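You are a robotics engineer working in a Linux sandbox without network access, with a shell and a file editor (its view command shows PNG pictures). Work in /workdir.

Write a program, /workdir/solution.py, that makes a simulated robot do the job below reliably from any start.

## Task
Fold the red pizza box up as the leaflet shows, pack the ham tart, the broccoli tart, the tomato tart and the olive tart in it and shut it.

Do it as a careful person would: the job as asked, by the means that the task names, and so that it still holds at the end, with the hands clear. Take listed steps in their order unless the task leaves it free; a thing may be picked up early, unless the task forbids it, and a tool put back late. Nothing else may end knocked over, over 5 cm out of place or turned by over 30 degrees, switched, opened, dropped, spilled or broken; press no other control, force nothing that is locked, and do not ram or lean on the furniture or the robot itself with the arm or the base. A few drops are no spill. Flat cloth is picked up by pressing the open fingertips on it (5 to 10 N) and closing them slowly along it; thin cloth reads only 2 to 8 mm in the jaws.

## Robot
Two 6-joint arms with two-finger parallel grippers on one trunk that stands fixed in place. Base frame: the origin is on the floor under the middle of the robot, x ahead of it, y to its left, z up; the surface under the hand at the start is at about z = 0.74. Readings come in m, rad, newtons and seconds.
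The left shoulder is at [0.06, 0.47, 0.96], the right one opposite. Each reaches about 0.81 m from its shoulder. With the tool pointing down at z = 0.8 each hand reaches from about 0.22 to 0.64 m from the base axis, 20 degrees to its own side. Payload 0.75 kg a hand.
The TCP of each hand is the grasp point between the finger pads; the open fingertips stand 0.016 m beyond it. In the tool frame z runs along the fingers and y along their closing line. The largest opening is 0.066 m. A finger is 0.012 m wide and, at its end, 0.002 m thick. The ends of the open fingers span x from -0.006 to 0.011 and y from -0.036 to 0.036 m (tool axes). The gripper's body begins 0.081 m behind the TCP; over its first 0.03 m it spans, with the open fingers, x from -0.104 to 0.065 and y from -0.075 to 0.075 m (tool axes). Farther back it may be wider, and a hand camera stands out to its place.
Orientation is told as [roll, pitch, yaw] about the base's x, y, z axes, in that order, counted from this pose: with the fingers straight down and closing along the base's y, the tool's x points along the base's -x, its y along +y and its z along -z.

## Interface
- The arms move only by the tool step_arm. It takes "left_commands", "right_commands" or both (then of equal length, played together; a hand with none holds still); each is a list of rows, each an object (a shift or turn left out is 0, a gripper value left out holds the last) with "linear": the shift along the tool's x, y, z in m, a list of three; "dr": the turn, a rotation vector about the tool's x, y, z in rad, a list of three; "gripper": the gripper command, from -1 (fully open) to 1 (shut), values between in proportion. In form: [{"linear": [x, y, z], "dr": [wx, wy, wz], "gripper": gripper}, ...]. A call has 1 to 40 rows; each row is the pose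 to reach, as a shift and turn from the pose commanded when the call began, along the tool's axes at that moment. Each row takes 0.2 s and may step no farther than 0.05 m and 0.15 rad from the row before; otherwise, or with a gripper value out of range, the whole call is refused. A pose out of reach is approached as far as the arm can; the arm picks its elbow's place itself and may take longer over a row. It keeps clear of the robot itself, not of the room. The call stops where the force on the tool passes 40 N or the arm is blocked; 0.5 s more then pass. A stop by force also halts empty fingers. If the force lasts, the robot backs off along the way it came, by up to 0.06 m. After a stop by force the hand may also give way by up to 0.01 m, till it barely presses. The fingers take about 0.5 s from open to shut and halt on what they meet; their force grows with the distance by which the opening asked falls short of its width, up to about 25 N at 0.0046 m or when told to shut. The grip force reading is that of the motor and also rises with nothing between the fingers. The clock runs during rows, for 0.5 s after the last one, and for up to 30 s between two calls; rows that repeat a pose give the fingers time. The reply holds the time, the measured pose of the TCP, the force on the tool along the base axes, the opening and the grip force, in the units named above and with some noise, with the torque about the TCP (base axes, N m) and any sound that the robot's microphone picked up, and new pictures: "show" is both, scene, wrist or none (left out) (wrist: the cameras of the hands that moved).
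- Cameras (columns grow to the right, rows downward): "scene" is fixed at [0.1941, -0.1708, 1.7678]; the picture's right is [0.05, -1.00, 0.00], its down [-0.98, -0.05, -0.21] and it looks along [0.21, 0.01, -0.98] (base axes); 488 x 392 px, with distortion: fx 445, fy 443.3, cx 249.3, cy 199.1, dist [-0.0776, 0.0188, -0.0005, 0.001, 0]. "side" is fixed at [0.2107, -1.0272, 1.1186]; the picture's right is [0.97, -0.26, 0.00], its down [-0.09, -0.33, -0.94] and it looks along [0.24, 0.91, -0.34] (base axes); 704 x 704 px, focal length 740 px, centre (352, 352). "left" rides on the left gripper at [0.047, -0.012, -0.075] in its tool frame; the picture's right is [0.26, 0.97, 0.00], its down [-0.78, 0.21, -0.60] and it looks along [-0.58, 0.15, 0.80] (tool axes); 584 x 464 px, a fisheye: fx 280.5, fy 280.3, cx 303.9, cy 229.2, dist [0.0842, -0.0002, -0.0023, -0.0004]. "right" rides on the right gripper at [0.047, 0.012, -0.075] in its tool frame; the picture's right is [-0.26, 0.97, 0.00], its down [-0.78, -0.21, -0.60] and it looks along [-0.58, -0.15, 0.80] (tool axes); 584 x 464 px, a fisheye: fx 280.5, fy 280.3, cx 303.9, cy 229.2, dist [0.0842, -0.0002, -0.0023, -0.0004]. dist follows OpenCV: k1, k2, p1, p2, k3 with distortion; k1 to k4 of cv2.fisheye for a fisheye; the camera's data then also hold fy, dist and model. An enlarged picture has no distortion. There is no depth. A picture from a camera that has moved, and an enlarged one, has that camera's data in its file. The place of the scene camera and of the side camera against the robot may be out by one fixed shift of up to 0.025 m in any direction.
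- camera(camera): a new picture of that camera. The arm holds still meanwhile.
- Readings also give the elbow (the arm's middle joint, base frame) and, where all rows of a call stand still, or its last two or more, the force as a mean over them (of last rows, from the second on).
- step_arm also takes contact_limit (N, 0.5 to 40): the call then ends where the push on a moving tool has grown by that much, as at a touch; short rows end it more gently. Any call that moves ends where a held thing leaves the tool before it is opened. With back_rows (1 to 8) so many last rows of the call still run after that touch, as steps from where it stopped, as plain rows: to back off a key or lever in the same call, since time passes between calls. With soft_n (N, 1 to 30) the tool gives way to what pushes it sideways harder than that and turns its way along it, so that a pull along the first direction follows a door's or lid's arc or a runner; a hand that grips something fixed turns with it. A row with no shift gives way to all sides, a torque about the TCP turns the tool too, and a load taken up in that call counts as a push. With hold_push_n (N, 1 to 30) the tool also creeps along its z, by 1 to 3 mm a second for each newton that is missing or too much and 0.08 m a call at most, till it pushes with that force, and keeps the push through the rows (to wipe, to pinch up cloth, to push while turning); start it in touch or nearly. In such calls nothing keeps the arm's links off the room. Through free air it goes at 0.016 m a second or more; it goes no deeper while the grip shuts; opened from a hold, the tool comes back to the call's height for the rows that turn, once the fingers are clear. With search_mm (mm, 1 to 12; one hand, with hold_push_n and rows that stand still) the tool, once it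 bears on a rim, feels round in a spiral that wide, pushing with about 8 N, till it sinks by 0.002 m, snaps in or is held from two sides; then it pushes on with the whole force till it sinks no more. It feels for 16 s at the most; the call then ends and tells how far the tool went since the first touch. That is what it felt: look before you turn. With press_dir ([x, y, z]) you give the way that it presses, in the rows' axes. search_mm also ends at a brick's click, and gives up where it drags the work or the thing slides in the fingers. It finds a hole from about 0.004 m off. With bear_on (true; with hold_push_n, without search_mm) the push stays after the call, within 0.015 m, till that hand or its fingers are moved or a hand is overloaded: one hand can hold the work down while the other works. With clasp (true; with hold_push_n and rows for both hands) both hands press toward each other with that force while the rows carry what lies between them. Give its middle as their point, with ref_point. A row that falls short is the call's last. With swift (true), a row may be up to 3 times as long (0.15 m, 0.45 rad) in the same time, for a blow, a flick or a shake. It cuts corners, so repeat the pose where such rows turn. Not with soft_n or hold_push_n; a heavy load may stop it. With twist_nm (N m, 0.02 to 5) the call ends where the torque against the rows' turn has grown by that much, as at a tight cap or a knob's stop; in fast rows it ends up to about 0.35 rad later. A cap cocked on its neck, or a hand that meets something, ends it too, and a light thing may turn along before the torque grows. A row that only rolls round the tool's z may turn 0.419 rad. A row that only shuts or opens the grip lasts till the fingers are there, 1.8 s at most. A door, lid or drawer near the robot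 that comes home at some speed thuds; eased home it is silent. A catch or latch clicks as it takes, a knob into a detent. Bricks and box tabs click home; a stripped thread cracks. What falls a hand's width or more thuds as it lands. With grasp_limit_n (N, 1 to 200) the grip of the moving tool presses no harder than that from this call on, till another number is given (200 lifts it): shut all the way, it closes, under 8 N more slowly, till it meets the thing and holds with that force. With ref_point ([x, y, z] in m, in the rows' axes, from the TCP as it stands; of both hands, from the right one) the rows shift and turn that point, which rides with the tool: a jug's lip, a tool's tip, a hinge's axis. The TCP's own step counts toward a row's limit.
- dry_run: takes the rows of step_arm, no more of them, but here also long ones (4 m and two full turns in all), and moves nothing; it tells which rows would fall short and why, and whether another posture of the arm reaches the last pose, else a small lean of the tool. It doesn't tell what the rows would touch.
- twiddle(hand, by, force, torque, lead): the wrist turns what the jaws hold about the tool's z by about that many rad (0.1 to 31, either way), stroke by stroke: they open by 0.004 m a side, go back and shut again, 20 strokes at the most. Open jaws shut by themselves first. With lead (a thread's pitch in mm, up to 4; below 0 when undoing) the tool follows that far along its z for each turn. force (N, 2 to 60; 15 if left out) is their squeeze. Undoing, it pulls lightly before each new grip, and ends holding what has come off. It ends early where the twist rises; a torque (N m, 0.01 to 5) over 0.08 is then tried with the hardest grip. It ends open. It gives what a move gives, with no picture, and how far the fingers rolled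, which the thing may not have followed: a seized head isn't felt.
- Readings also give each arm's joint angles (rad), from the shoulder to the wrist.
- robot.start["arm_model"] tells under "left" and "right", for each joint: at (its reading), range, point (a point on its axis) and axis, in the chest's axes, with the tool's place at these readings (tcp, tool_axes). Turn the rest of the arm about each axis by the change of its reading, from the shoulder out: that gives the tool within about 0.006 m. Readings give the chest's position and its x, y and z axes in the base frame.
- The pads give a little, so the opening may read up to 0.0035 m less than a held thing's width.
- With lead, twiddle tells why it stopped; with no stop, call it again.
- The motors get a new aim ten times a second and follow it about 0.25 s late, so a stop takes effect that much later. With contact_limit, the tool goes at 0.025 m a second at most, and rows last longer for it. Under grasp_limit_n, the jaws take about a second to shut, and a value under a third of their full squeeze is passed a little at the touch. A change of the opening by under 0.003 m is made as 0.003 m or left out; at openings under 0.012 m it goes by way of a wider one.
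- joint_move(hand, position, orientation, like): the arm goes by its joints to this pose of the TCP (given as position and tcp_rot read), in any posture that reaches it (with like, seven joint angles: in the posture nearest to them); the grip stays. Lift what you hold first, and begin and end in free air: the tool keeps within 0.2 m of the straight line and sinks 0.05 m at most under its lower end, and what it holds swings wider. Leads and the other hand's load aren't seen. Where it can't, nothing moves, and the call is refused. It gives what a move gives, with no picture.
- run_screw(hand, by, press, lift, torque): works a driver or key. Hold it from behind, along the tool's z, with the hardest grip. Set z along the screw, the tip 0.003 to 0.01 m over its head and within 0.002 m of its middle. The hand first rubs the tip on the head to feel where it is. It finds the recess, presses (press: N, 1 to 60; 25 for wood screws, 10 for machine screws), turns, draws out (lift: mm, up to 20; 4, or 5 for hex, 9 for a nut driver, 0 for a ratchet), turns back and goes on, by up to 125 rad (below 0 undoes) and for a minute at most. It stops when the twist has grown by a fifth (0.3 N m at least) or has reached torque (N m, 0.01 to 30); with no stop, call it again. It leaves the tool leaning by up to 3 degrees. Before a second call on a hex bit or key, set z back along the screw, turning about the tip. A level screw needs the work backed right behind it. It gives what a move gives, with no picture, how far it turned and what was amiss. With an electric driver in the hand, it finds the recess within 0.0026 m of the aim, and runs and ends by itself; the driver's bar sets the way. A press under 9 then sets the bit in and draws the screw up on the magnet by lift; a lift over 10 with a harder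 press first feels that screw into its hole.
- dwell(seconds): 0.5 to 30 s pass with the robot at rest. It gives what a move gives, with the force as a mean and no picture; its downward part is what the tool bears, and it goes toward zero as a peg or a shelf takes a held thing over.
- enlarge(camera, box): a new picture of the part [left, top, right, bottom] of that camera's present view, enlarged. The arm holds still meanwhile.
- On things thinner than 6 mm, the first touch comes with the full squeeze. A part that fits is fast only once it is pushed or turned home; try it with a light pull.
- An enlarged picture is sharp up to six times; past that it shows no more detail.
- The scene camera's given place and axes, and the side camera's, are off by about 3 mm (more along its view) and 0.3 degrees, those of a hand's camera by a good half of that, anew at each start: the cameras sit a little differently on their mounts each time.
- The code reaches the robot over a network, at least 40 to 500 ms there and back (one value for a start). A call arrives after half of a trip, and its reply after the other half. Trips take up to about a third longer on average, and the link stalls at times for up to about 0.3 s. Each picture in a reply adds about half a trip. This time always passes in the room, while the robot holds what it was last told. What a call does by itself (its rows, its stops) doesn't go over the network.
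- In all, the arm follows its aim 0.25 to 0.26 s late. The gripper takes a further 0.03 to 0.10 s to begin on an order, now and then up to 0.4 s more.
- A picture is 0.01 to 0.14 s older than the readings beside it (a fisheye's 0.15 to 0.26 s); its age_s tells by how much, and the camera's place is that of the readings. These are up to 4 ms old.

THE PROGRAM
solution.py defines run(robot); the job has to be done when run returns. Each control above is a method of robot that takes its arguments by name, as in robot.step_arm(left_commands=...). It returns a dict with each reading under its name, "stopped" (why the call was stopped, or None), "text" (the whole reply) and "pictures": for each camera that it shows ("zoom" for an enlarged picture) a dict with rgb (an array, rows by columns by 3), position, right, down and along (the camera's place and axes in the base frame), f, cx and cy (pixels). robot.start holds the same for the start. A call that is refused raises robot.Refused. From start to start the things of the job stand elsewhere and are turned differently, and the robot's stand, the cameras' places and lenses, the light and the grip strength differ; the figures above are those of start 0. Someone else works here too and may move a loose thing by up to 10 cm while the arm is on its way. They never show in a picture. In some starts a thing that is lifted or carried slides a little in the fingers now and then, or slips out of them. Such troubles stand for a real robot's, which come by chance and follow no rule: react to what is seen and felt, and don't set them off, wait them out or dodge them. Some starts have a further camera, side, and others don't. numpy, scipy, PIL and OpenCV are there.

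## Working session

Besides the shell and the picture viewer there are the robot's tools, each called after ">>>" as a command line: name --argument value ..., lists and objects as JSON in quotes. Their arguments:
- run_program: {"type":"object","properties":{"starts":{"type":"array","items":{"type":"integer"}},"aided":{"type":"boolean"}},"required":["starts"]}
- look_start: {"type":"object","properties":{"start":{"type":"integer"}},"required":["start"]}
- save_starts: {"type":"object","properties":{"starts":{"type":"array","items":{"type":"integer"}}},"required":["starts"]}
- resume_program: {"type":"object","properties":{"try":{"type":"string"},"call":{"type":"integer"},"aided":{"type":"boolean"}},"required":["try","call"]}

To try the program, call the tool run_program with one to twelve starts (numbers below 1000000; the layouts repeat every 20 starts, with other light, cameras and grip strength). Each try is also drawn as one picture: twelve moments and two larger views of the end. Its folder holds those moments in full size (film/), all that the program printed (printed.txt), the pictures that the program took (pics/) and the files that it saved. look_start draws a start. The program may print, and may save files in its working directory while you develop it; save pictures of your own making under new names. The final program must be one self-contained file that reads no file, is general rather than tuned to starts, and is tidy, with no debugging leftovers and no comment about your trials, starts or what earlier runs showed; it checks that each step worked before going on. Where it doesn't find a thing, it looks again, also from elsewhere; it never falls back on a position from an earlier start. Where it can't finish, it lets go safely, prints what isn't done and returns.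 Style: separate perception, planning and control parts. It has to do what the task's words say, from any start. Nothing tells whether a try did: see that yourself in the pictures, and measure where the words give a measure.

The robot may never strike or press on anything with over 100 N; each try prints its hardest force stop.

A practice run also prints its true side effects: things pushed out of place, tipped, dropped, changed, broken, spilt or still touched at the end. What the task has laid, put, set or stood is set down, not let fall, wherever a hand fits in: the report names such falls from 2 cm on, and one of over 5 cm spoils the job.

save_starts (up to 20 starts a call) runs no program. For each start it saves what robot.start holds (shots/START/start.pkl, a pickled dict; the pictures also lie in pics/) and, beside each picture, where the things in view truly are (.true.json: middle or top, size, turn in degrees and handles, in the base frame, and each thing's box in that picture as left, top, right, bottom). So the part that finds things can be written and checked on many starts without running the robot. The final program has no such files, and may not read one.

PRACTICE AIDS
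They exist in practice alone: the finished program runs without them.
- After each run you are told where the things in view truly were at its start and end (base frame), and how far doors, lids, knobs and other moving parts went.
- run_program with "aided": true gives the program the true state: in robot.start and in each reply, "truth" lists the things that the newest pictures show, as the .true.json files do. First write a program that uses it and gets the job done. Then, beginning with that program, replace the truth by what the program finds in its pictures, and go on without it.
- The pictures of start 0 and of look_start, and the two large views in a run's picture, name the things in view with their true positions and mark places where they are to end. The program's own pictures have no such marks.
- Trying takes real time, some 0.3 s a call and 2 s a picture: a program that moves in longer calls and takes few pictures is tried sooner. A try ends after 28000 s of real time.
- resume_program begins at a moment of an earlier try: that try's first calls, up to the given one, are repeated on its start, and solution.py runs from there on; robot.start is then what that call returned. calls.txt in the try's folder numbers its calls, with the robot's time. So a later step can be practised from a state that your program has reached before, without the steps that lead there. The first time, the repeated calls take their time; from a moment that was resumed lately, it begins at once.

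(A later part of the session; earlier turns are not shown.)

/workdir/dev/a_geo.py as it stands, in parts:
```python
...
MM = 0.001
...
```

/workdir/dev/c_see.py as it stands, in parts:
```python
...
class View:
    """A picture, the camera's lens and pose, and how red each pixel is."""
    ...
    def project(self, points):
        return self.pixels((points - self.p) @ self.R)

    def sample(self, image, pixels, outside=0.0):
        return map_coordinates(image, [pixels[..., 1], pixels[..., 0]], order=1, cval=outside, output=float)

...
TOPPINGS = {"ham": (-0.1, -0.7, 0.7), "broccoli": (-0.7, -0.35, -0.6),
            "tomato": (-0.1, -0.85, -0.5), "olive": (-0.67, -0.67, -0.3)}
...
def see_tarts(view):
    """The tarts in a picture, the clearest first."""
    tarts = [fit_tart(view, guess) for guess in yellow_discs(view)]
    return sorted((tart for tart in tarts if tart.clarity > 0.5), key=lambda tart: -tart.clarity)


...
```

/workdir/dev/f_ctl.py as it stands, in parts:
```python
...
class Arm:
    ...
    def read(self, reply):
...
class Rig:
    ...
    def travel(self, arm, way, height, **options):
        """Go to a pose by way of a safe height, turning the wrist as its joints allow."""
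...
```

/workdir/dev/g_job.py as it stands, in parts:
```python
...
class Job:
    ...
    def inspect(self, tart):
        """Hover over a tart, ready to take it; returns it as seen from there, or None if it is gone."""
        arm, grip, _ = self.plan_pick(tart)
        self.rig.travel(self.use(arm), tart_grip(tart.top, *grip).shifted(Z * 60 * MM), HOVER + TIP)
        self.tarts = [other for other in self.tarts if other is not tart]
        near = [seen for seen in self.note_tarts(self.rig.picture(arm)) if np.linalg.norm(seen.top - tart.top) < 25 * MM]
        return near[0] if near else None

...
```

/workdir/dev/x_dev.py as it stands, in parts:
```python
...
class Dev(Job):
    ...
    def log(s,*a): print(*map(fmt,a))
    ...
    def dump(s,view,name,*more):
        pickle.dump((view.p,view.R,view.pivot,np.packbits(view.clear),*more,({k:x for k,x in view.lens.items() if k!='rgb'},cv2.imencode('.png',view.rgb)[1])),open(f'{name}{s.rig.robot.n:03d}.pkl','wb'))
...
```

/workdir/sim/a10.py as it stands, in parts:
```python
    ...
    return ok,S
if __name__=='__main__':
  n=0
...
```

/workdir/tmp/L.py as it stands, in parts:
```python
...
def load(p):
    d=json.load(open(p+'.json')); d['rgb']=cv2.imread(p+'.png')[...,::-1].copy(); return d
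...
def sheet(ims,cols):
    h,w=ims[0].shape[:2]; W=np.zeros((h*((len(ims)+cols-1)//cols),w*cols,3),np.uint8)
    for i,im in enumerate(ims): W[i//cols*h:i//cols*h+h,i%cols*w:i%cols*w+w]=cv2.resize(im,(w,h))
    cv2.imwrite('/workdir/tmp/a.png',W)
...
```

>>> run_program --starts '[0,2,3,8,16,17]' --aided true

```text
start 0: the program ran to its end; ended at 375 s after 171 calls; force stops 0; side effects: none; picture: runs/061_start0/film.png
truly, at the start (base frame, m): red pizza box middle [0.376, -0.22, 0.741], turned -171.0 degrees; ham tart middle [0.365, 0.156, 0.758], turned 80.0 degrees; red pizza box inside top [0.376, -0.221, 0.743], turned -171.0 degrees; broccoli tart middle [0.377, 0.021, 0.759], turned 151.0 degrees; tomato tart middle [0.457, 0.164, 0.759], turned 106.0 degrees; olive tart middle [0.536, -0.019, 0.756], turned -139.0 degrees; red pizza box front wall middle [0.358, -0.103, 0.741], turned to -0.0 degrees (shut 90.0, open 0.0); red pizza box wall top middle [0.354, -0.073, 0.741], turned to -0.0 degrees (shut 90.0, open 0.0); red pizza box right front ear middle [0.247, -0.121, 0.741], turned to -0.0 degrees (shut 90.0, open 0.0); red pizza box inner wall middle [0.349, -0.044, 0.741], turned to -0.0 degrees (shut 90.0, open 0.0); red pizza box right side middle [0.264, -0.237, 0.741], turned to 0.0 degrees (shut 90.0, open 0.0); serving slate middle [0.46, 0.085, 0.744], turned -90.0 degrees; red pizza box left front ear middle [0.47, -0.087, 0.741], turned to -0.0 degrees (shut 90.0, open 0.0); red pizza box left side middle [0.488, -0.203, 0.741], turned to 0.0 degrees (shut 90.0, open 0.0); red pizza box back wall middle [0.394, -0.337, 0.741], turned to -0.0 degrees (shut 90.0, open 0.0); red pizza box right back ear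 middle [0.282, -0.353, 0.741], turned to 0.0 degrees (shut 90.0, open 0.0)
truly, at the end (base frame, m): red pizza box middle [0.376, -0.22, 0.741], turned -171.0 degrees; ham tart middle [0.383, -0.265, 0.754], turned 109.0 degrees; red pizza box inside top [0.376, -0.221, 0.743], turned -171.0 degrees; broccoli tart middle [0.371, -0.182, 0.754], turned -147.0 degrees; tomato tart middle [0.419, -0.216, 0.754], turned 74.0 degrees; olive tart middle [0.334, -0.229, 0.754], turned 132.0 degrees; red pizza box right side middle [0.264, -0.237, 0.741], turned to 0.0 degrees (shut 90.0, open 0.0); red pizza box back wall middle [0.394, -0.337, 0.741], turned to 0.0 degrees (shut 90.0, open 0.0); red pizza box front wall middle [0.358, -0.103, 0.741], turned to 0.0 degrees (shut 90.0, open 0.0); red pizza box right back ear middle [0.282, -0.353, 0.741], turned to 0.0 degrees (shut 90.0, open 0.0); red pizza box right front ear middle [0.247, -0.121, 0.741], turned to 0.0 degrees (shut 90.0, open 0.0); red pizza box left side middle [0.488, -0.203, 0.741], turned to 0.0 degrees (shut 90.0, open 0.0); red pizza box wall top middle [0.354, -0.073, 0.741], turned to -0.0 degrees (shut 90.0, open 0.0); red pizza box inner wall middle [0.349, -0.044, 0.741], turned to -0.0 degrees (shut 90.0, open 0.0); red pizza box left back ear middle [0.505, -0.319, 0.741], turned to 0.0 degrees (shut 90.0, open 0.0); red pizza box left front ear middle [0.47, -0.087, 0.741], turned to 0.0 degrees (shut 90.0, open 0.0)
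truly, parts that move: red pizza box front wall turns from 90 (shut) to 0 (open) degrees: -0 at the start, -0 to -0 on the way, 0 at the end; red pizza box wall top turns from 90 (shut) to 0 (open) degrees: -0 at the start, -0 to -0 on the way, -0 at the end; red pizza box right front ear turns from 90 (shut) to 0 (open) degrees: -0 at the start, -0 to -0 on the way, 0 at the end; red pizza box inner wall turns from 90 (shut) to 0 (open) degrees: -0 at the start, -0 to -0 on the way, -0 at the end; red pizza box right side turns from 90 (shut) to 0 (open) degrees: 0 at the start, 0 to 0 on the way, 0 at the end; red pizza box left front ear turns from 90 (shut) to 0 (open) degrees: -0 at the start, -0 to -0 on the way, 0 at the end; red pizza box left side turns from 90 (shut) to 0 (open) degrees: 0 at the start, 0 to 0 on the way, 0 at the end; red pizza box back wall turns from 90 (shut) to 0 (open) degrees: -0 at the start, -0 to -0 on the way, 0 at the end
cal right [216, 265, 218, 121, 272, 174, 142, 221] 0.3 [ 0.  -0.  -0.2  1.3 -1.5  5.2] [0.  0.  0.6] [-0.6  0.2  0. ]
   !! 20 ['right hand out of reach, approached as far as the arm can: row 5 (row 5: joint 5 at its end (1 is at the shoulder); short by 0.007 m and 0.0 rad)']
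cal left [286, 246, 301, 350] 0.2 [-0.7  1.8 -1.  -2.9  2.6 -1.2] [-2.3 -4.2  8.9] [-0.   1.1  2.1]
  tarts#32  t78[-2,8,-6] o>B75[-1,10,-2] h75[-3,8,-5]
  tarts#34  b95[-2,3,-4] h88[-4,4,-3] t>B70[-1,5,-5]
  tarts#36  o>B80[1,5,-2] b80[6,5,-6]
  tarts#38  b92[-2,3,-4] h85[-4,3,-3]
take ham left -75.0 0.0 [3.5 2.1 0.9] 48.6 3.1
put True [-3.4  1.8  0.1] 45.6
  tarts#54  t80[5,9,-5] h67[1,3,0]
take ham right 60.0 0.0 [-0.8 -0.4 -1.7] 43.8 3.8
put True [ 0.7  0.  -0.2] 43.8
  tarts#66  h98[4,3,0] b90[2,7,-4]
  tarts#69  h>T85[3,15,1] t83[-2,9,-5] o>B72[-1,10,-2]
  tarts#71  h>T82[-1,14,2] t82[-4,10,-4] o>B60[-3,12,-1]
  tarts#73  o>B75[1,8,-2] b75[4,7,-5] h>T74[5,14,1]
  tarts#76  b93[3,4,-2]
take broccoli right 30.0 -8.0 [ 1.6 -3.4 -1.1] 48.8 2.2
put True [ 0.3 -0.5  1.2] 43.8
  tarts#90  b98[3,4,0] t58[2,16,-5]
  tarts#93  h>T98[2,13,0] b93[1,15,1] o>B75[-2,10,-2] t68[-2,8,-6]
  tarts#95  t95[-2,7,-4] b82[0,17,1] h>B65[1,18,1] o>B57[-3,10,-3]
  tarts#97  h>T90[3,9,0] b90[2,8,0] o>B77[1,5,-2]
  tarts#99  t90[-2,7,-4] o>B53[-4,11,-2]
take tomato left -75.0 0.0 [-1.2 -1.4 -0.4] 45.6 2.8
put True [-2.1 -1.4  1.9] 45.4
  tarts#114  t67[3,1,1]
take tomato right 30.0 0.0 [-0.7 -0.5 -1.6] 46.8 1.9
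put True [-0.4  0.6  0.9] 46.2
  tarts#130  b92[4,4,0] t87[4,4,0] h85[5,4,0]
  tarts#133  h>T85[3,15,2] b85[2,15,1] o>B75[-1,10,-2] t73[2,16,1]
  tarts#136  o75[3,3,-3]
  tarts#139  h>T90[3,9,0] t88[2,9,1] b85[2,9,0] o>B80[1,5,-2]
  tarts#142  o83[3,3,-3]
take olive right 30.0 -32.0 [2.2 2.6 4. ] 45.2 3.3
put True [0.2 1.7 3. ] 45.0
  tarts#155  o68[3,2,0]
take olive right 30.0 0.0 [ 0.2 -0.5 -3. ] 46.0 2.1
put True [0.6 0.6 1.8] 46.0
  tarts#171  t>B90[1,3,0] o83[3,3,1] h>O73[2,4,0] b>O62[1,3,0]

start 2: the program ran to its end; ended at 367 s after 164 calls; force stops 0; side effects: none; picture: runs/061_start2/film.png
truly, at the start (base frame, m): red pizza box middle [0.435, -0.351, 0.741], turned -164.0 degrees; ham tart middle [0.444, 0.117, 0.759], turned -30.0 degrees; red pizza box inside top [0.435, -0.352, 0.743], turned -164.0 degrees; broccoli tart middle [0.409, -0.041, 0.756], turned -158.0 degrees; tomato tart middle [0.59, 0.084, 0.759], turned 90.0 degrees; olive tart middle [0.509, 0.005, 0.759], turned -153.0 degrees; red pizza box front wall middle [0.402, -0.237, 0.741], turned to -0.0 degrees (shut 90.0, open 0.0); red pizza box wall top middle [0.394, -0.208, 0.741], turned to -0.0 degrees (shut 90.0, open 0.0); red pizza box inner wall middle [0.386, -0.18, 0.741], turned to -0.0 degrees (shut 90.0, open 0.0); red pizza box left front ear middle [0.511, -0.207, 0.741], turned to -0.0 degrees (shut 90.0, open 0.0); red pizza box right front ear middle [0.294, -0.269, 0.741], turned to -0.0 degrees (shut 90.0, open 0.0); red pizza box left side middle [0.544, -0.32, 0.741], turned to 0.0 degrees (shut 90.0, open 0.0); red pizza box right side middle [0.326, -0.382, 0.741], turned to 0.0 degrees (shut 90.0, open 0.0); red pizza box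 back wall middle [0.467, -0.465, 0.741], turned to -0.0 degrees (shut 90.0, open 0.0); red pizza box left back ear middle [0.575, -0.433, 0.741], turned to 0.0 degrees (shut 90.0, open 0.0); red pizza box right back ear middle [0.358, -0.495, 0.741], turned to 0.0 degrees (shut 90.0, open 0.0)
truly, at the end (base frame, m): red pizza box middle [0.435, -0.351, 0.741], turned -164.0 degrees; ham tart middle [0.449, -0.397, 0.754], turned -152.0 degrees; red pizza box inside top [0.435, -0.352, 0.743], turned -164.0 degrees; broccoli tart middle [0.482, -0.341, 0.754], turned -143.0 degrees; tomato tart middle [0.391, -0.365, 0.754], turned 31.0 degrees; olive tart middle [0.426, -0.311, 0.754], turned 160.0 degrees; red pizza box front wall middle [0.402, -0.237, 0.741], turned to 0.0 degrees (shut 90.0, open 0.0); red pizza box wall top middle [0.394, -0.208, 0.741], turned to -0.0 degrees (shut 90.0, open 0.0); red pizza box left side middle [0.544, -0.32, 0.741], turned to 0.0 degrees (shut 90.0, open 0.0); red pizza box right side middle [0.326, -0.382, 0.741], turned to 0.0 degrees (shut 90.0, open 0.0); red pizza box left front ear middle [0.511, -0.207, 0.742], turned to -0.0 degrees (shut 90.0, open 0.0); red pizza box inner wall middle [0.386, -0.18, 0.741], turned to -0.0 degrees (shut 90.0, open 0.0); red pizza box right front ear middle [0.294, -0.269, 0.742], turned to -0.0 degrees (shut 90.0, open 0.0); red pizza box back wall middle [0.467, -0.465, 0.741], turned to 0.0 degrees (shut 90.0, open 0.0); red pizza box left back ear middle [0.575, -0.433, 0.741], turned to 0.0 degrees (shut 90.0, open 0.0); red pizza box right back ear middle [0.358, -0.495, 0.741], turned to 0.0 degrees (shut 90.0, open 0.0)
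truly, parts that move: red pizza box front wall turns from 90 (shut) to 0 (open) degrees: -0 at the start, -0 to -0 on the way, 0 at the end; red pizza box wall top turns from 90 (shut) to 0 (open) degrees: -0 at the start, -0 to -0 on the way, -0 at the end; red pizza box inner wall turns from 90 (shut) to 0 (open) degrees: -0 at the start, -0 to -0 on the way, -0 at the end; red pizza box left front ear turns from 90 (shut) to 0 (open) degrees: -0 at the start, -0 to -0 on the way, -0 at the end; red pizza box right front ear turns from 90 (shut) to 0 (open) degrees: -0 at the start, -0 to -0 on the way, -0 at the end; red pizza box left side turns from 90 (shut) to 0 (open) degrees: 0 at the start, 0 to 0 on the way, 0 at the end; red pizza box right side turns from 90 (shut) to 0 (open) degrees: 0 at the start, 0 to 0 on the way, 0 at the end; red pizza box back wall turns from 90 (shut) to 0 (open) degrees: -0 at the start, -0 to -0 on the way, 0 at the end
cal right [260, 253, 195, 114, 243, 215, 143, 255] 0.3 [ 0.3 -0.2  0.4  3.9 -0.2 -3.8] [-0.  0.  2.] [-0.3  1.5  0.4]
cal left [221, 326, 232, 302, 279, 247] 0.2 [-1.6  0.2 -0.7  1.  -0.1 -2.7] [-27.9   5.    2.8] [ 0.9  1.4 -0. ]
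  tarts#34  t92[-15,16,-4] o>B90[-14,14,-4] h77[-18,12,-5] b60[-14,14,-2]
  tarts#36  o>B93[-12,11,-4] b82[-14,11,-3] h82[-15,12,-3]
  tarts#38  o90[-14,14,-4] t83[-14,17,-5] h78[-17,13,-5] b68[-11,14,-2]
  tarts#40  o>B93[-12,11,-4] h92[-16,12,-3]
take ham left -75.0 0.0 [0.1 0.4 1.3] 49.6 2.4
put True [ 0.8 -0.6  1.6] 42.9
  tarts#53  t82[-14,17,-5] h78[-14,11,0] o58[-13,14,-4]
take ham right 30.0 0.0 [ 0.9 -1.2  0.8] 46.4 2.8
put True [1.2 0.8 0.8] 46.1
  tarts#67  h100[-4,13,0]
  tarts#70  t90[-15,16,-4] o>B83[-14,13,-4] h>B78[-5,17,1] b57[-15,13,-1]
  tarts#73  o97[-12,15,-5] b93[-14,12,-2] t58[-14,19,-5]
take broccoli right 15.0 0.0 [-0.9  0.9 -0.5] 44.2 2.8
put True [1.1 1.1 3.1] 43.8
  tarts#89  b88[-6,13,0] h75[-4,13,0]
  tarts#92  o>B92[-14,13,-4] t92[-15,16,-5] h>B72[-6,15,0] b68[-5,20,1]
  tarts#94  o92[-14,12,-2] t92[-14,15,-3]
  tarts#96  o100[-13,14,-4] t88[-14,17,-4] b85[-9,19,2] h>T78[-7,16,0]
  tarts#98  o92[-14,12,-2] t90[-15,15,-3]
take tomato left -60.0 -32.0 [ 2.9 -1.7  3.7] 42.9 5.0
put True [ 0.2 -0.1  1. ] 42.6
  tarts#112  o>B88[-11,15,-5] t58[-12,7,0]
take tomato right 30.0 0.0 [1.2 0.9 1.8] 45.8 3.3
put True [-0.6  1.2  1.6] 45.4
  tarts#128  t97[-3,11,0] b97[-7,13,-1] h>O92[-6,14,0]
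  tarts#131  o>B90[-14,13,-4] t75[-5,15,1] b75[-6,20,1] h>B58[-5,16,0]
  tarts#133  o92[-13,14,-3]
  tarts#135  o95[-14,14,-4] t83[-7,17,1] b83[-10,20,2] h>T80[-7,18,1]
  tarts#137  o88[-13,13,-3]
take olive left -45.0 -24.0 [ 0.2 -2.1  2.5] 42.6 4.4
put True [-0.7  1.2  1.1] 42.6
  tarts#151  o87[-14,9,0]
take olive right 30.0 0.0 [-2.4  1.5 -3.3] 42.6 3.4
put True [-0.1  1.1  0.9] 42.6
  tarts#164  o95[-5,13,0] t93[-4,11,0] b67[-8,14,0] h58[-5,16,1]

start 3: the program crashed; ended at 38 s after 19 calls; force stops 0; side effects: none; picture: runs/061_start3/film.png
truly, at the start (base frame, m): red pizza box middle [0.409, -0.199, 0.741], turned 141.0 degrees; ham tart middle [0.411, 0.237, 0.759], turned 84.0 degrees; red pizza box inside top [0.408, -0.201, 0.743], turned 141.0 degrees; broccoli tart middle [0.388, 0.155, 0.759], turned -6.0 degrees; tomato tart middle [0.499, 0.227, 0.759], turned -136.0 degrees; olive tart middle [0.457, 0.129, 0.759], turned -88.0 degrees; red pizza box right side middle [0.321, -0.129, 0.741], turned to 0.0 degrees (shut 90.0, open 0.0); red pizza box right front ear middle [0.395, -0.037, 0.741], turned to -0.0 degrees (shut 90.0, open 0.0); red pizza box right back ear middle [0.247, -0.22, 0.741], turned to 0.0 degrees (shut 90.0, open 0.0); red pizza box front wall middle [0.483, -0.107, 0.741], turned to -0.0 degrees (shut 90.0, open 0.0); red pizza box back wall middle [0.335, -0.292, 0.741], turned to -0.0 degrees (shut 90.0, open 0.0); red pizza box wall top middle [0.502, -0.084, 0.741], turned to -0.0 degrees (shut 90.0, open 0.0); red pizza box inner wall middle [0.52, -0.061, 0.741], turned to -0.0 degrees (shut 90.0, open 0.0); serving slate middle [0.45, 0.188, 0.744], turned -96.0 degrees; red pizza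 box left side middle [0.497, -0.27, 0.741], turned to -0.0 degrees (shut 90.0, open 0.0); red pizza box right lid wing middle [0.182, -0.318, 0.741], turned to 0.0 degrees (shut 90.0, open 0.0)
truly, at the end (base frame, m): red pizza box middle [0.409, -0.199, 0.741], turned 141.0 degrees; ham tart middle [0.411, 0.237, 0.759], turned 84.0 degrees; red pizza box inside top [0.408, -0.201, 0.743], turned 141.0 degrees; broccoli tart middle [0.388, 0.155, 0.759], turned -6.0 degrees; tomato tart middle [0.499, 0.227, 0.759], turned -136.0 degrees; olive tart middle [0.457, 0.129, 0.759], turned -88.0 degrees; red pizza box front wall middle [0.483, -0.107, 0.741], turned to -0.0 degrees (shut 90.0, open 0.0); red pizza box right side middle [0.321, -0.129, 0.741], turned to 0.0 degrees (shut 90.0, open 0.0); red pizza box wall top middle [0.502, -0.084, 0.741], turned to -0.0 degrees (shut 90.0, open 0.0); red pizza box right front ear middle [0.395, -0.037, 0.741], turned to -0.0 degrees (shut 90.0, open 0.0); red pizza box left side middle [0.497, -0.27, 0.741], turned to -0.0 degrees (shut 90.0, open 0.0); red pizza box inner wall middle [0.52, -0.061, 0.741], turned to -0.0 degrees (shut 90.0, open 0.0); red pizza box left front ear middle [0.571, -0.179, 0.741], turned to -0.0 degrees (shut 90.0, open 0.0); red pizza box back wall middle [0.335, -0.292, 0.741], turned to -0.0 degrees (shut 90.0, open 0.0); red pizza box right back ear middle [0.247, -0.22, 0.741], turned to 0.0 degrees (shut 90.0, open 0.0); red pizza box left back ear middle [0.423, -0.362, 0.741], turned to 0.0 degrees (shut 90.0, open 0.0)
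truly, parts that move: red pizza box right side turns from 90 (shut) to 0 (open) degrees: 0 at the start, 0 to 0 on the way, 0 at the end; red pizza box right front ear turns from 90 (shut) to 0 (open) degrees: -0 at the start, -0 to -0 on the way, -0 at the end; red pizza box right back ear turns from 90 (shut) to 0 (open) degrees: 0 at the start, 0 to 0 on the way, 0 at the end; red pizza box front wall turns from 90 (shut) to 0 (open) degrees: -0 at the start, -0 to -0 on the way, -0 at the end; red pizza box back wall turns from 90 (shut) to 0 (open) degrees: -0 at the start, -0 to -0 on the way, -0 at the end; red pizza box wall top turns from 90 (shut) to 0 (open) degrees: -0 at the start, -0 to -0 on the way, -0 at the end; red pizza box inner wall turns from 90 (shut) to 0 (open) degrees: -0 at the start, -0 to -0 on the way, -0 at the end; red pizza box left side turns from 90 (shut) to 0 (open) degrees: -0 at the start, -0 to -0 on the way, -0 at the end
cal right [210, 213, 218, 70, 251, 230, 139, 188] 0.3 [-0.5 -0.1 -0.3  0.1  1.7 -0.8] [ 0.  -0.  -1.4] [-0.2 -0.7 -0.6]
Traceback (most recent call last):
  File "solution.py", line 1594, in run
    j=begin(robot); j.find_blank(); j.calibrate_arm(j.use(j.right)); j.calibrate_arm(j.use(j.left)); j.table_end=.33
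                                                                                     ~~~~~^^^^^^^^
  File "solution.py", line 1419, in use
    self.park(self.right if arm is self.left else self.left)
    ~~~~~~~~~^^^^^^^^^^^^^^^^^^^^^^^^^^^^^^^^^^^^^^^^^^^^^^^
  File "solution.py", line 1415, in park
    self.rig.travel(arm, way, way.p[2], hold=0)
    ~~~~~~~~~~~~~~~^^^^^^^^^^^^^^^^^^^^^^^^^^^^
  File "solution.py", line 1189, in travel
    raise Failure(f"the {arm.side} hand can't reach that far")
sol.Failure: the right hand can't reach that far

start 8: the program ran to its end; ended at 68 s after 36 calls; force stops 0; side effects: none; picture: runs/061_start8/film.png
truly, at the start (base frame, m): red pizza box middle [0.369, -0.369, 0.741], turned -169.0 degrees; ham tart middle [0.44, 0.04, 0.759], turned -80.0 degrees; red pizza box inside top [0.369, -0.371, 0.743], turned -169.0 degrees; broccoli tart middle [0.357, 0.069, 0.756], turned -11.0 degrees; tomato tart middle [0.525, 0.048, 0.759], turned 177.0 degrees; olive tart middle [0.539, -0.119, 0.756], turned -84.0 degrees; red pizza box front wall middle [0.346, -0.253, 0.741], turned to -0.0 degrees (shut 90.0, open 0.0); red pizza box left side middle [0.48, -0.348, 0.741], turned to 0.0 degrees (shut 90.0, open 0.0); red pizza box wall top middle [0.341, -0.224, 0.741], turned to -0.0 degrees (shut 90.0, open 0.0); red pizza box right side middle [0.258, -0.391, 0.741], turned to 0.0 degrees (shut 90.0, open 0.0); red pizza box left front ear middle [0.457, -0.232, 0.741], turned to -0.0 degrees (shut 90.0, open 0.0); red pizza box inner wall middle [0.335, -0.195, 0.741], turned to -0.0 degrees (shut 90.0, open 0.0); red pizza box right front ear middle [0.236, -0.275, 0.741], turned to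 -0.0 degrees (shut 90.0, open 0.0); red pizza box back wall middle [0.391, -0.485, 0.741], turned to -0.0 degrees (shut 90.0, open 0.0); red pizza box left back ear middle [0.502, -0.463, 0.741], turned to 0.0 degrees (shut 90.0, open 0.0); red pizza box right back ear middle [0.28, -0.506, 0.741], turned to 0.0 degrees (shut 90.0, open 0.0)
truly, at the end (base frame, m): red pizza box middle [0.369, -0.369, 0.741], turned -169.0 degrees; ham tart middle [0.475, -0.038, 0.759], turned -76.0 degrees; red pizza box inside top [0.369, -0.371, 0.743], turned -169.0 degrees; broccoli tart middle [0.357, 0.069, 0.756], turned -11.0 degrees; tomato tart middle [0.525, 0.048, 0.759], turned 177.0 degrees; olive tart middle [0.539, -0.119, 0.756], turned -84.0 degrees; serving slate middle [0.46, -0.015, 0.744], turned -90.0 degrees; red pizza box inner wall middle [0.335, -0.195, 0.741], turned to -0.0 degrees (shut 90.0, open 0.0); red pizza box front wall middle [0.346, -0.253, 0.741], turned to -0.0 degrees (shut 90.0, open 0.0); red pizza box wall top middle [0.341, -0.224, 0.741], turned to -0.0 degrees (shut 90.0, open 0.0); small salt pot middle [0.48, 0.31, 0.766], turned 90.0 degrees; red pizza box left front ear middle [0.457, -0.232, 0.741], turned to -0.0 degrees (shut 90.0, open 0.0); red pizza box right front ear middle [0.236, -0.275, 0.741], turned to -0.0 degrees (shut 90.0, open 0.0); red pizza box right side middle [0.258, -0.391, 0.741], turned to 0.0 degrees (shut 90.0, open 0.0); small jam pot middle [0.56, 0.312, 0.761], turned 90.0 degrees; red pizza box left side middle [0.48, -0.348, 0.741], turned to 0.0 degrees (shut 90.0, open 0.0)
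truly, parts that move: red pizza box front wall turns from 90 (shut) to 0 (open) degrees: -0 at the start, -0 to -0 on the way, -0 at the end; red pizza box left side turns from 90 (shut) to 0 (open) degrees: 0 at the start, 0 to 0 on the way, 0 at the end; red pizza box wall top turns from 90 (shut) to 0 (open) degrees: -0 at the start, -0 to -0 on the way, -0 at the end; red pizza box right side turns from 90 (shut) to 0 (open) degrees: 0 at the start, 0 to 0 on the way, 0 at the end; red pizza box left front ear turns from 90 (shut) to 0 (open) degrees: -0 at the start, -0 to -0 on the way, -0 at the end; red pizza box inner wall turns from 90 (shut) to 0 (open) degrees: -0 at the start, -0 to -0 on the way, -0 at the end; red pizza box right front ear turns from 90 (shut) to 0 (open) degrees: -0 at the start, -0 to -0 on the way, -0 at the end; red pizza box back wall turns from 90 (shut) to 0 (open) degrees: -0 at the start, -0 to -0 on the way, -0 at the end
cal right [157, 251, 210, 119, 294, 184, 153, 185] 0.4 [-0.2  0.3 -0.6  1.6 -0.1 -1.8] [0.  0.  0.1] [ 0.6 -2.3  0.5]
cal left [243, 238, 267, 253, 296, 332] 0.2 [-1.3  0.1 -0.2  3.6  0.2  1. ] [-0.   6.6  3.4] [-0.1 -0.7 -0.4]
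  tarts#34  h>T95[0,4,-4] t92[1,3,-5] o>B77[1,4,-2] b63[0,6,-2]
  tarts#36  Xt93@0.47,-0.01 o>B73[2,2,-3]
FAIL the left hand can't reach that far

start 16: the program ran to its end; ended at 221 s after 93 calls; force stops 0; side effects: none; picture: runs/061_start16/film.png
truly, at the start (base frame, m): red pizza box middle [0.419, -0.224, 0.741], turned 166.0 degrees; ham tart middle [0.411, 0.108, 0.759], turned 107.0 degrees; red pizza box inside top [0.418, -0.226, 0.743], turned 166.0 degrees; broccoli tart middle [0.418, 0.011, 0.759], turned -1.0 degrees; tomato tart middle [0.576, 0.159, 0.757], turned -110.0 degrees; olive tart middle [0.576, 0.024, 0.758], turned -46.0 degrees; red pizza box back wall middle [0.391, -0.339, 0.741], turned to -0.0 degrees (shut 90.0, open 0.0); red pizza box left side middle [0.529, -0.251, 0.741], turned to 0.0 degrees (shut 90.0, open 0.0); red pizza box right side middle [0.309, -0.198, 0.741], turned to 0.0 degrees (shut 90.0, open 0.0); red pizza box left back ear middle [0.501, -0.365, 0.741], turned to 0.0 degrees (shut 90.0, open 0.0); red pizza box right back ear middle [0.281, -0.312, 0.741], turned to 0.0 degrees (shut 90.0, open 0.0); red pizza box front wall middle [0.446, -0.109, 0.741], turned to -0.0 degrees (shut 90.0, open 0.0); red pizza box wall top middle [0.453, -0.08, 0.741], turned to -0.0 degrees (shut 90.0, open 0.0); red pizza box left front ear middle [0.556, -0.136, 0.741], turned to -0.0 degrees (shut 90.0, open 0.0); red pizza box right front ear middle [0.336, -0.084, 0.741], turned to -0.0 degrees (shut 90.0, open 0.0); red pizza box lid middle [0.365, -0.449, 0.741], turned to 0.0 degrees (shut 90.0, open 0.0)
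truly, at the end (base frame, m): red pizza box middle [0.419, -0.224, 0.741], turned 166.0 degrees; ham tart middle [0.407, -0.269, 0.754], turned 48.0 degrees; red pizza box inside top [0.418, -0.226, 0.743], turned 166.0 degrees; broccoli tart middle [0.458, -0.238, 0.754], turned -32.0 degrees; tomato tart middle [0.576, 0.159, 0.757], turned -110.0 degrees; olive tart middle [0.576, 0.024, 0.758], turned -46.0 degrees; serving slate middle [0.485, 0.109, 0.744], turned -83.0 degrees; red pizza box inner wall middle [0.46, -0.052, 0.742], turned to -0.0 degrees (shut 90.0, open 0.0); small salt pot middle [0.53, 0.41, 0.766], turned 90.0 degrees; small jam pot middle [0.61, 0.412, 0.761], turned 90.0 degrees; red pizza box right back ear middle [0.281, -0.312, 0.741], turned to 0.0 degrees (shut 90.0, open 0.0); red pizza box back wall middle [0.391, -0.339, 0.741], turned to 0.0 degrees (shut 90.0, open 0.0); red pizza box wall top middle [0.453, -0.08, 0.742], turned to -0.0 degrees (shut 90.0, open 0.0); small juice bottle middle [0.69, 0.415, 0.791], turned 90.0 degrees; red pizza box right side middle [0.309, -0.198, 0.741], turned to 0.0 degrees (shut 90.0, open 0.0); red pizza box right lid wing middle [0.264, -0.429, 0.741], turned to 0.0 degrees (shut 90.0, open 0.0)
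truly, parts that move: red pizza box back wall turns from 90 (shut) to 0 (open) degrees: -0 at the start, -0 to -0 on the way, 0 at the end; red pizza box left side turns from 90 (shut) to 0 (open) degrees: 0 at the start, 0 to 0 on the way, 0 at the end; red pizza box right side turns from 90 (shut) to 0 (open) degrees: 0 at the start, 0 to 0 on the way, 0 at the end; red pizza box left back ear turns from 90 (shut) to 0 (open) degrees: 0 at the start, 0 to 0 on the way, 0 at the end; red pizza box right back ear turns from 90 (shut) to 0 (open) degrees: 0 at the start, 0 to 0 on the way, 0 at the end; red pizza box front wall turns from 90 (shut) to 0 (open) degrees: -0 at the start, -0 to -0 on the way, 0 at the end; red pizza box wall top turns from 90 (shut) to 0 (open) degrees: -0 at the start, -0 to -0 on the way, -0 at the end; red pizza box left front ear turns from 90 (shut) to 0 (open) degrees: -0 at the start, -0 to -0 on the way, 0 at the end
cal right [207, 207, 185, 111, 244, 146, 219] 0.3 [ 0.5  0.2 -0.4 -2.2 -0.1  3.6] [-0.1 -0.  -0.2] [-0.6  0.4  1.1]
cal left [302, 295, 285, 330, 353] 0.3 [ 1.3  0.3 -0.8 -2.8 -0.9 -0.7] [-3.1 -2.5 -2.3] [ 1.7  0.9 -5.2]
  tarts#32  t87[4,-3,-3] b80[0,-4,-5] h80[0,-3,-6]
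  tarts#34  b87[2,-5,-5] h>O75[7,-5,-7] t>O65[5,-2,-2]
  tarts#36  b92[0,-3,-4] h90[1,-2,-5] o>B82[1,-6,-4] t80[4,-3,-3]
  tarts#38  h>O92[6,-4,-6] t92[7,-2,-4] b83[2,-4,-5]
take ham left -75.0 0.0 [ 1.7  1.  -0.4] 44.8 2.7
put True [0.3 2.2 0.9] 45.1
  tarts#52  b68[5,-1,-4] h>O65[4,-2,0]
take ham right 30.0 0.0 [-0.6  0.1  0.5] 45.8 3.1
put True [0.4 1.9 0.7] 45.8
  tarts#68  h>T93[2,-2,-1]
  tarts#71  t87[4,-4,-4] h>T85[2,1,2] b78[0,-4,-5]
  tarts#74  b90[3,-1,-3] t>B53[7,0,-2]
take broccoli right 30.0 -8.0 [-1.3  1.9  0.9] 43.8 11.2
put True [-0.3  1.1  1.3] 43.8
  tarts#87  b95[1,-1,0]
  tarts#90  t83[4,-4,-4] h>T75[1,-1,1] b70[2,2,1]
  tarts#93  t87[0,-5,-3] o78[1,-9,-5]
FAIL the left hand can't reach that far

start 17: the program crashed; ended at 37 s after 19 calls; force stops 0; side effects: none; picture: runs/061_start17/film.png
truly, at the start (base frame, m): red pizza box middle [0.443, -0.2, 0.741], turned 166.0 degrees; ham tart middle [0.422, 0.193, 0.757], turned 169.0 degrees; red pizza box inside top [0.443, -0.201, 0.743], turned 166.0 degrees; broccoli tart middle [0.558, 0.105, 0.759], turned -23.0 degrees; tomato tart middle [0.513, 0.207, 0.759], turned -38.0 degrees; olive tart middle [0.613, 0.194, 0.758], turned 38.0 degrees; red pizza box right front ear middle [0.363, -0.058, 0.741], turned to -0.0 degrees (shut 90.0, open 0.0); red pizza box right side middle [0.334, -0.172, 0.741], turned to 0.0 degrees (shut 90.0, open 0.0); red pizza box front wall middle [0.472, -0.085, 0.741], turned to -0.0 degrees (shut 90.0, open 0.0); red pizza box wall top middle [0.48, -0.056, 0.741], turned to -0.0 degrees (shut 90.0, open 0.0); red pizza box inner wall middle [0.487, -0.027, 0.741], turned to -0.0 degrees (shut 90.0, open 0.0); red pizza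 box right back ear middle [0.305, -0.286, 0.741], turned to 0.0 degrees (shut 90.0, open 0.0); serving slate middle [0.515, 0.129, 0.744], turned -93.0 degrees; red pizza box back wall middle [0.415, -0.314, 0.741], turned to -0.0 degrees (shut 90.0, open 0.0); red pizza box left front ear middle [0.582, -0.113, 0.741], turned to -0.0 degrees (shut 90.0, open 0.0); red pizza box left side middle [0.553, -0.227, 0.741], turned to 0.0 degrees (shut 90.0, open 0.0)
truly, at the end (base frame, m): red pizza box middle [0.443, -0.2, 0.741], turned 166.0 degrees; ham tart middle [0.422, 0.193, 0.757], turned 169.0 degrees; red pizza box inside top [0.443, -0.201, 0.743], turned 166.0 degrees; broccoli tart middle [0.558, 0.105, 0.759], turned -23.0 degrees; tomato tart middle [0.513, 0.207, 0.759], turned -38.0 degrees; olive tart middle [0.613, 0.194, 0.758], turned 38.0 degrees; red pizza box front wall middle [0.472, -0.085, 0.741], turned to -0.0 degrees (shut 90.0, open 0.0); red pizza box right side middle [0.334, -0.172, 0.741], turned to 0.0 degrees (shut 90.0, open 0.0); red pizza box wall top middle [0.48, -0.056, 0.741], turned to -0.0 degrees (shut 90.0, open 0.0); red pizza box right front ear middle [0.363, -0.058, 0.741], turned to -0.0 degrees (shut 90.0, open 0.0); red pizza box inner wall middle [0.487, -0.027, 0.741], turned to -0.0 degrees (shut 90.0, open 0.0); red pizza box left side middle [0.553, -0.227, 0.741], turned to 0.0 degrees (shut 90.0, open 0.0); red pizza box left front ear middle [0.582, -0.113, 0.741], turned to -0.0 degrees (shut 90.0, open 0.0); red pizza box back wall middle [0.415, -0.314, 0.741], turned to -0.0 degrees (shut 90.0, open 0.0); red pizza box right back ear middle [0.305, -0.286, 0.741], turned to 0.0 degrees (shut 90.0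, open 0.0); red pizza box left back ear middle [0.524, -0.341, 0.741], turned to 0.0 degrees (shut 90.0, open 0.0)
truly, parts that move: red pizza box right front ear turns from 90 (shut) to 0 (open) degrees: -0 at the start, -0 to -0 on the way, -0 at the end; red pizza box right side turns from 90 (shut) to 0 (open) degrees: 0 at the start, 0 to 0 on the way, 0 at the end; red pizza box front wall turns from 90 (shut) to 0 (open) degrees: -0 at the start, -0 to -0 on the way, -0 at the end; red pizza box wall top turns from 90 (shut) to 0 (open) degrees: -0 at the start, -0 to -0 on the way, -0 at the end; red pizza box inner wall turns from 90 (shut) to 0 (open) degrees: -0 at the start, -0 to -0 on the way, -0 at the end; red pizza box right back ear turns from 90 (shut) to 0 (open) degrees: 0 at the start, 0 to 0 on the way, 0 at the end; red pizza box back wall turns from 90 (shut) to 0 (open) degrees: -0 at the start, -0 to -0 on the way, -0 at the end; red pizza box left front ear turns from 90 (shut) to 0 (open) degrees: -0 at the start, -0 to -0 on the way, -0 at the end
cal right [286, 211, 196, 140, 253, 213, 140, 271] 0.3 [ 0.7  0.5 -0.2 -3.8  2.7  1. ] [0.1 0.1 0.6] [ 2.   1.5 -3. ]
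Traceback (most recent call last):
  File "solution.py", line 1594, in run
    j=begin(robot); j.find_blank(); j.calibrate_arm(j.use(j.right)); j.calibrate_arm(j.use(j.left)); j.table_end=.33
                                                                                     ~~~~~^^^^^^^^
  File "solution.py", line 1419, in use
    self.park(self.right if arm is self.left else self.left)
    ~~~~~~~~~^^^^^^^^^^^^^^^^^^^^^^^^^^^^^^^^^^^^^^^^^^^^^^^
  File "solution.py", line 1415, in park
    self.rig.travel(arm, way, way.p[2], hold=0)
    ~~~~~~~~~~~~~~~^^^^^^^^^^^^^^^^^^^^^^^^^^^^
  File "solution.py", line 1189, in travel
    raise Failure(f"the {arm.side} hand can't reach that far")
sol.Failure: the right hand can't reach that far
```

```bash
cd /workdir
cat tmp/L.py; ls runs/061_start0 | head -40; cat tmp/t9.py | head -40
```

```text
import glob,json,pickle,sys,time
exec(''.join(open(f).read() for f in sorted(glob.glob('/workdir/dev/[a-w]_*.py'))))
np.set_printoptions(precision=1, suppress=True, linewidth=160)
def load(p):
    d=json.load(open(p+'.json')); d['rgb']=cv2.imread(p+'.png')[...,::-1].copy(); return d
def draw(v,s,k=1):
    im=cv2.resize(v.rgb[...,::-1],None,fx=k,fy=k); m=cv2.resize(v.clear,None,fx=k,fy=k)
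    cv2.drawContours(im,cv2.findContours(m,cv2.RETR_LIST,cv2.CHAIN_APPROX_SIMPLE)[0],-1,(255,255,0))
    if s:
        for q in expected_edges(v,s.box).pixels: cv2.circle(im,(int((q[0]+.5)*k),int((q[1]+.5)*k)),1,(255,0,0),-1)
        for q in s.edges.pixels: cv2.circle(im,(int((q[0]+.5)*k),int((q[1]+.5)*k)),1,(0,255,0),-1)
    return im
def sheet(ims,cols):
    h,w=ims[0].shape[:2]; W=np.zeros((h*((len(ims)+cols-1)//cols),w*cols,3),np.uint8)
    for i,im in enumerate(ims): W[i//cols*h:i//cols*h+h,i%cols*w:i%cols*w+w]=cv2.resize(im,(w,h))
    cv2.imwrite('/workdir/tmp/a.png',W)
def truths(s):
    T={}
    for f in glob.glob(f'/workdir/shots/{s}/pics/*.true.json'):
        for t in json.load(open(f))['things']: T[t['name']]=t
    return T
def looks(run):
    out=[]
    for f in sorted(glob.glob(run+'/look*.pkl')):
        n=int(f.split('look')[-1][:-4]); p,R,piv,clear,bp,h,ang,T,(c,png)=pickle.load(open(f,'rb'))
        v=View(dict(c,rgb=cv2.imdecode(png,1))); v.p,v.R,v.pivot=p,R,piv; v.clear=np.unpackbits(clear)[:v.clear.size].reshape(v.clear.shape)
        out.append((n,v,Box(bp,h,ang),T))
    return out
calls.txt
film
film.png
pics
printed.txt
solution.py
tart032.pkl
tart034.pkl
tart036.pkl
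tart038.pkl
tart054.pkl
tart066.pkl
tart069.pkl
tart071.pkl
tart073.pkl
tart076.pkl
tart090.pkl
tart093.pkl
tart095.pkl
tart097.pkl
tart099.pkl
tart114.pkl
tart130.pkl
tart133.pkl
tart136.pkl
tart139.pkl
tart142.pkl
tart155.pkl
tart171.pkl
exec(open('/workdir/tmp/L.py').read())
D={n:[] for n in TOPPINGS}; t0=time.time()
for s in range(20):
  T=truths(s); out=str(s)
  for c in ('scene','left'):
    v=View(load(f'shots/{s}/pics/000_{c}')); out+=' |'
    if c=='left': st=pickle.load(open(f'shots/{s}/start.pkl','rb')); v=Arm('left',st).view(st['pictures']['left'])
    for t in see_tarts(v):
        d={n:np.linalg.norm(t.top[:2]-T[n+' tart']['centre'][:2]) for n in TOPPINGS}; n=min(d,key=d.get)
        if d[n]<.04: D[n].append(unit(t.topping)); out+=f" {n[0]}{'' if n==t.name else '>'+t.name[0].upper()}{t.clarity*100:.0f}"
        else: out+=f' X{t.name[0]}{t.clarity*100:.0f}@{t.top[0]:.2f},{t.top[1]:.2f}'
  print(out)
print((time.time()-t0)/40)
for n in D: print(n,np.median(D[n],0).round(2).tolist(),np.std(D[n],0).round(2).tolist())
```

```bash
cd /workdir && cat > tmp/t10.py <<'EOF'
exec(open('/workdir/tmp/L.py').read())
def tartviews(pat):
    for f in sorted(glob.glob(pat)):
        p,R,piv,clear,T,(c,png)=pickle.load(open(f,'rb'))
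        v=View(dict(c,rgb=cv2.imdecode(png,1))); v.p,v.R,v.pivot=p,R,piv; v.clear=np.unpackbits(clear)[:v.clear.size].reshape(v.clear.shape)
        yield f,v,T
if __name__=='__main__':
  S=[]
  for f,v,T in tartviews('runs/06*_start*/tart*.pkl'):
    for t in see_tarts(v):
        d={n:np.linalg.norm(t.top[:2]-q['centre'][:2]) for n,q in T.items()}; n=min(d,key=d.get)
        if d[n]>.03: continue
        g=np.arange(-32,32,0.5)*MM; x,y=np.meshgrid(g,g); px=v.project(t.top+np.stack([x,y,0*x],-1))
        im=np.stack([v.sample(v.rgb[...,k],px) for k in range(3)],-1).astype(np.uint8)
        S.append((n,f,np.linalg.norm(t.top-v.p),im,t.topping))
  pickle.dump(S,open('tmp/tarts.pkl','wb')); print(len(S))
  ims=[]
  for n in TOPPINGS:
    L=[s for s in S if s[0]==n]; idx=np.linspace(0,len(L)-1,20).astype(int)
    for i in idx:
        im=L[i][3][...,::-1].copy(); cv2.putText(im,f"{L[i][1].split('start')[1].split('/')[0]} {L[i][2]*100:.0f}",(2,12),0,.4,(255,255,255)); ims.append(im)
  sheet(ims,10)
EOF
python3 tmp/t10.py
```

```text
148
```

View /workdir/tmp/a.png

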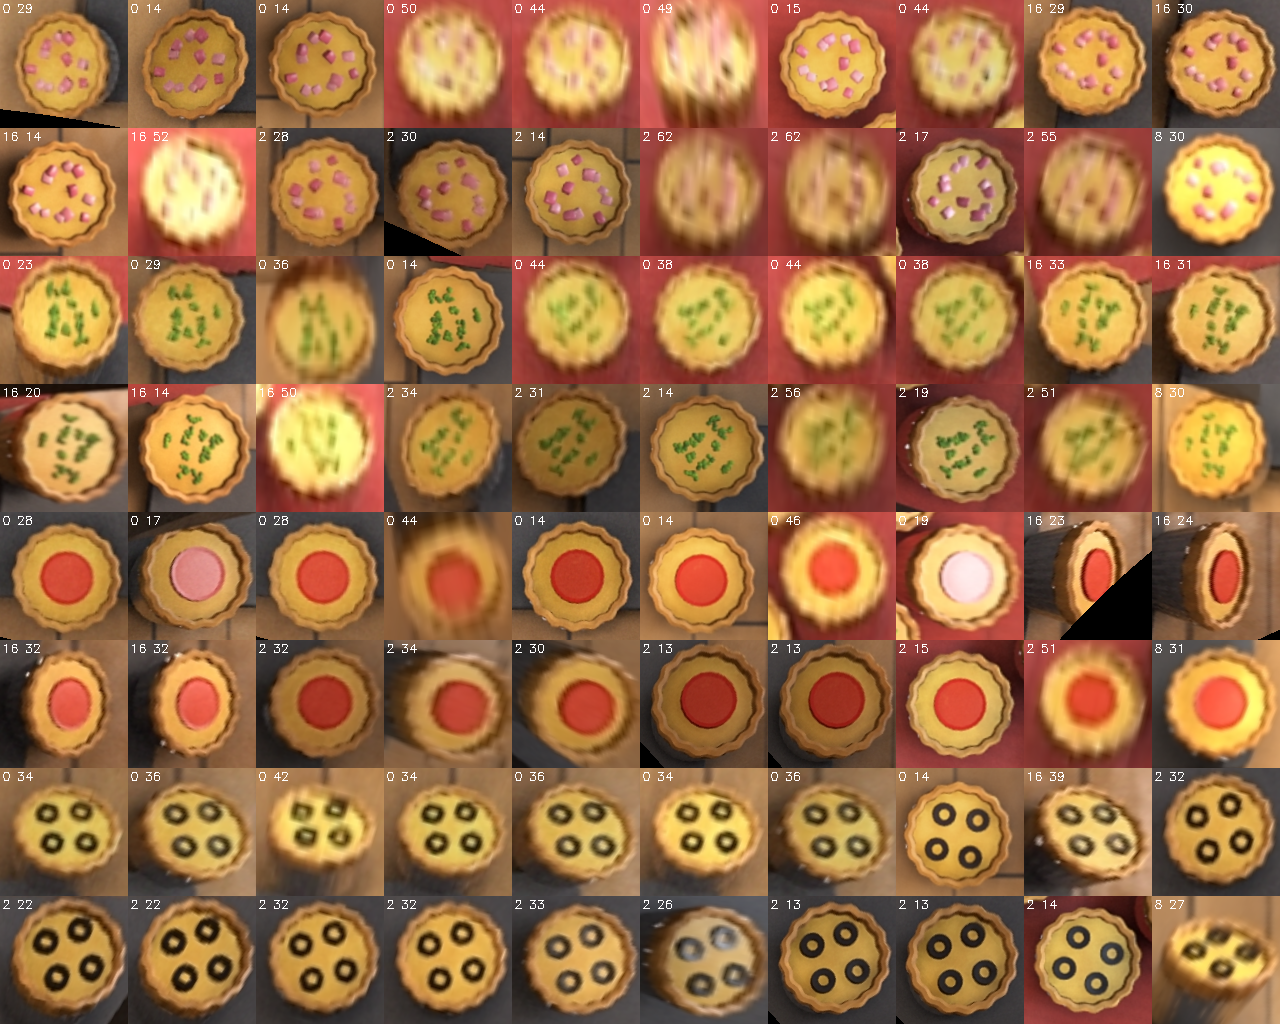

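```bash
cd /workdir && cat > tmp/t11.py <<'EOF'
import pickle,numpy as np,cv2
np.set_printoptions(precision=2,suppress=True,linewidth=200)
S=pickle.load(open('tmp/tarts.pkl','rb'))
g=np.arange(-32,32,0.5); x,y=np.meshgrid(g,g); r=np.hypot(x,y)
F={}
for n,f,d,im,_ in S:
    if d>.43: continue
    L=np.log(cv2.GaussianBlur(im.astype(np.float32),(0,0),0.7*d/280/0.0005)+8)
    c=L[r<18]; rr=r[r<18]
    fill_score=c@[1,1,-1]   # bright and yellow
    fill=np.median(c[fill_score>=np.percentile(fill_score,70)],0)
    c=c-fill; st=np.linalg.norm(c,axis=1); top=c[st>=np.percentile(st,80)].mean(0)
    cover=np.percentile(st[rr<10],20)/np.linalg.norm(top)
    u=top/np.linalg.norm(top)
    F.setdefault(n,[]).append([*u,np.linalg.norm(top),cover,u[1]-u[0],u[1]-u[2],top[0],top[1]-top[0],top[1]-top[2],u@[1,-2,1]])
for n,a in F.items():
    a=np.array(a); print(n,len(a)); 
    for q in (0,10,50,90,100): print('  ',q,np.percentile(a,q,axis=0))
EOF
python3 tmp/t11.py
```

```text
tomato 33
   0 [-1.   -0.96 -0.67  0.47  0.08 -0.94 -1.06 -2.16 -0.93 -0.64 -0.89]
   10 [-0.33 -0.88 -0.65  0.66  0.48 -0.79 -0.5  -0.44 -0.9  -0.39  0.36]
   50 [-0.09 -0.83 -0.54  1.06  0.76 -0.73 -0.3  -0.1  -0.72 -0.31  1.03]
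   90 [-0.06 -0.6  -0.29  1.27  0.81 -0.16 -0.04 -0.06 -0.16 -0.05  1.23]
   100 [0.16 0.07 1.   3.64 0.95 0.93 0.06 0.09 0.51 0.11 1.65]
olive 37
   0 [-0.76 -0.66 -0.71  0.55  0.01 -0.11 -0.47 -1.48 -0.21 -0.55 -0.11]
   10 [-0.69 -0.64 -0.67  1.28  0.01 -0.06 -0.31 -1.43 -0.12 -0.49 -0.08]
   50 [-0.56 -0.59 -0.59  1.83  0.03 -0.02 -0.01 -0.9  -0.06 -0.01  0.05]
   90 [-0.5  -0.55 -0.33  2.34  0.06  0.04  0.12 -0.7   0.07  0.21  0.25]
   100 [-0.45 -0.53 -0.16  2.63  0.11  0.13  0.17 -0.41  0.13  0.23  0.35]
ham 23
   0 [-0.51 -0.88 -0.32  0.31  0.04 -0.69 -1.39 -0.4  -0.28 -0.88  0.76]
   10 [-0.34 -0.81  0.47  0.44  0.04 -0.5  -1.39 -0.17 -0.27 -0.81  1.71]
   50 [-0.18 -0.64  0.74  0.53  0.07 -0.45 -1.36 -0.1  -0.22 -0.7   1.76]
   90 [-0.07 -0.47  0.88  0.62  0.11 -0.38 -1.26 -0.04 -0.18 -0.56  1.87]
   100 [-0.02 -0.3   0.95  0.77  0.29 -0.28 -0.48 -0.01 -0.17 -0.37  2.02]
broccoli 29
   0 [-0.77 -0.62 -0.73  0.29  0.03 -0.04 -0.1  -0.95 -0.06 -0.17 -0.74]
   10 [-0.74 -0.39 -0.7   0.44  0.08  0.23  0.22 -0.67  0.13  0.11 -0.71]
   50 [-0.68 -0.36 -0.64  0.71  0.14  0.32  0.29 -0.46  0.21  0.2  -0.61]
   90 [-0.59 -0.31 -0.58  0.95  0.23  0.43  0.35 -0.28  0.32  0.24 -0.53]
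   100 [-0.59 -0.3  -0.52  1.62  0.34  0.45  0.38 -0.2   0.37  0.26  0.14]
```

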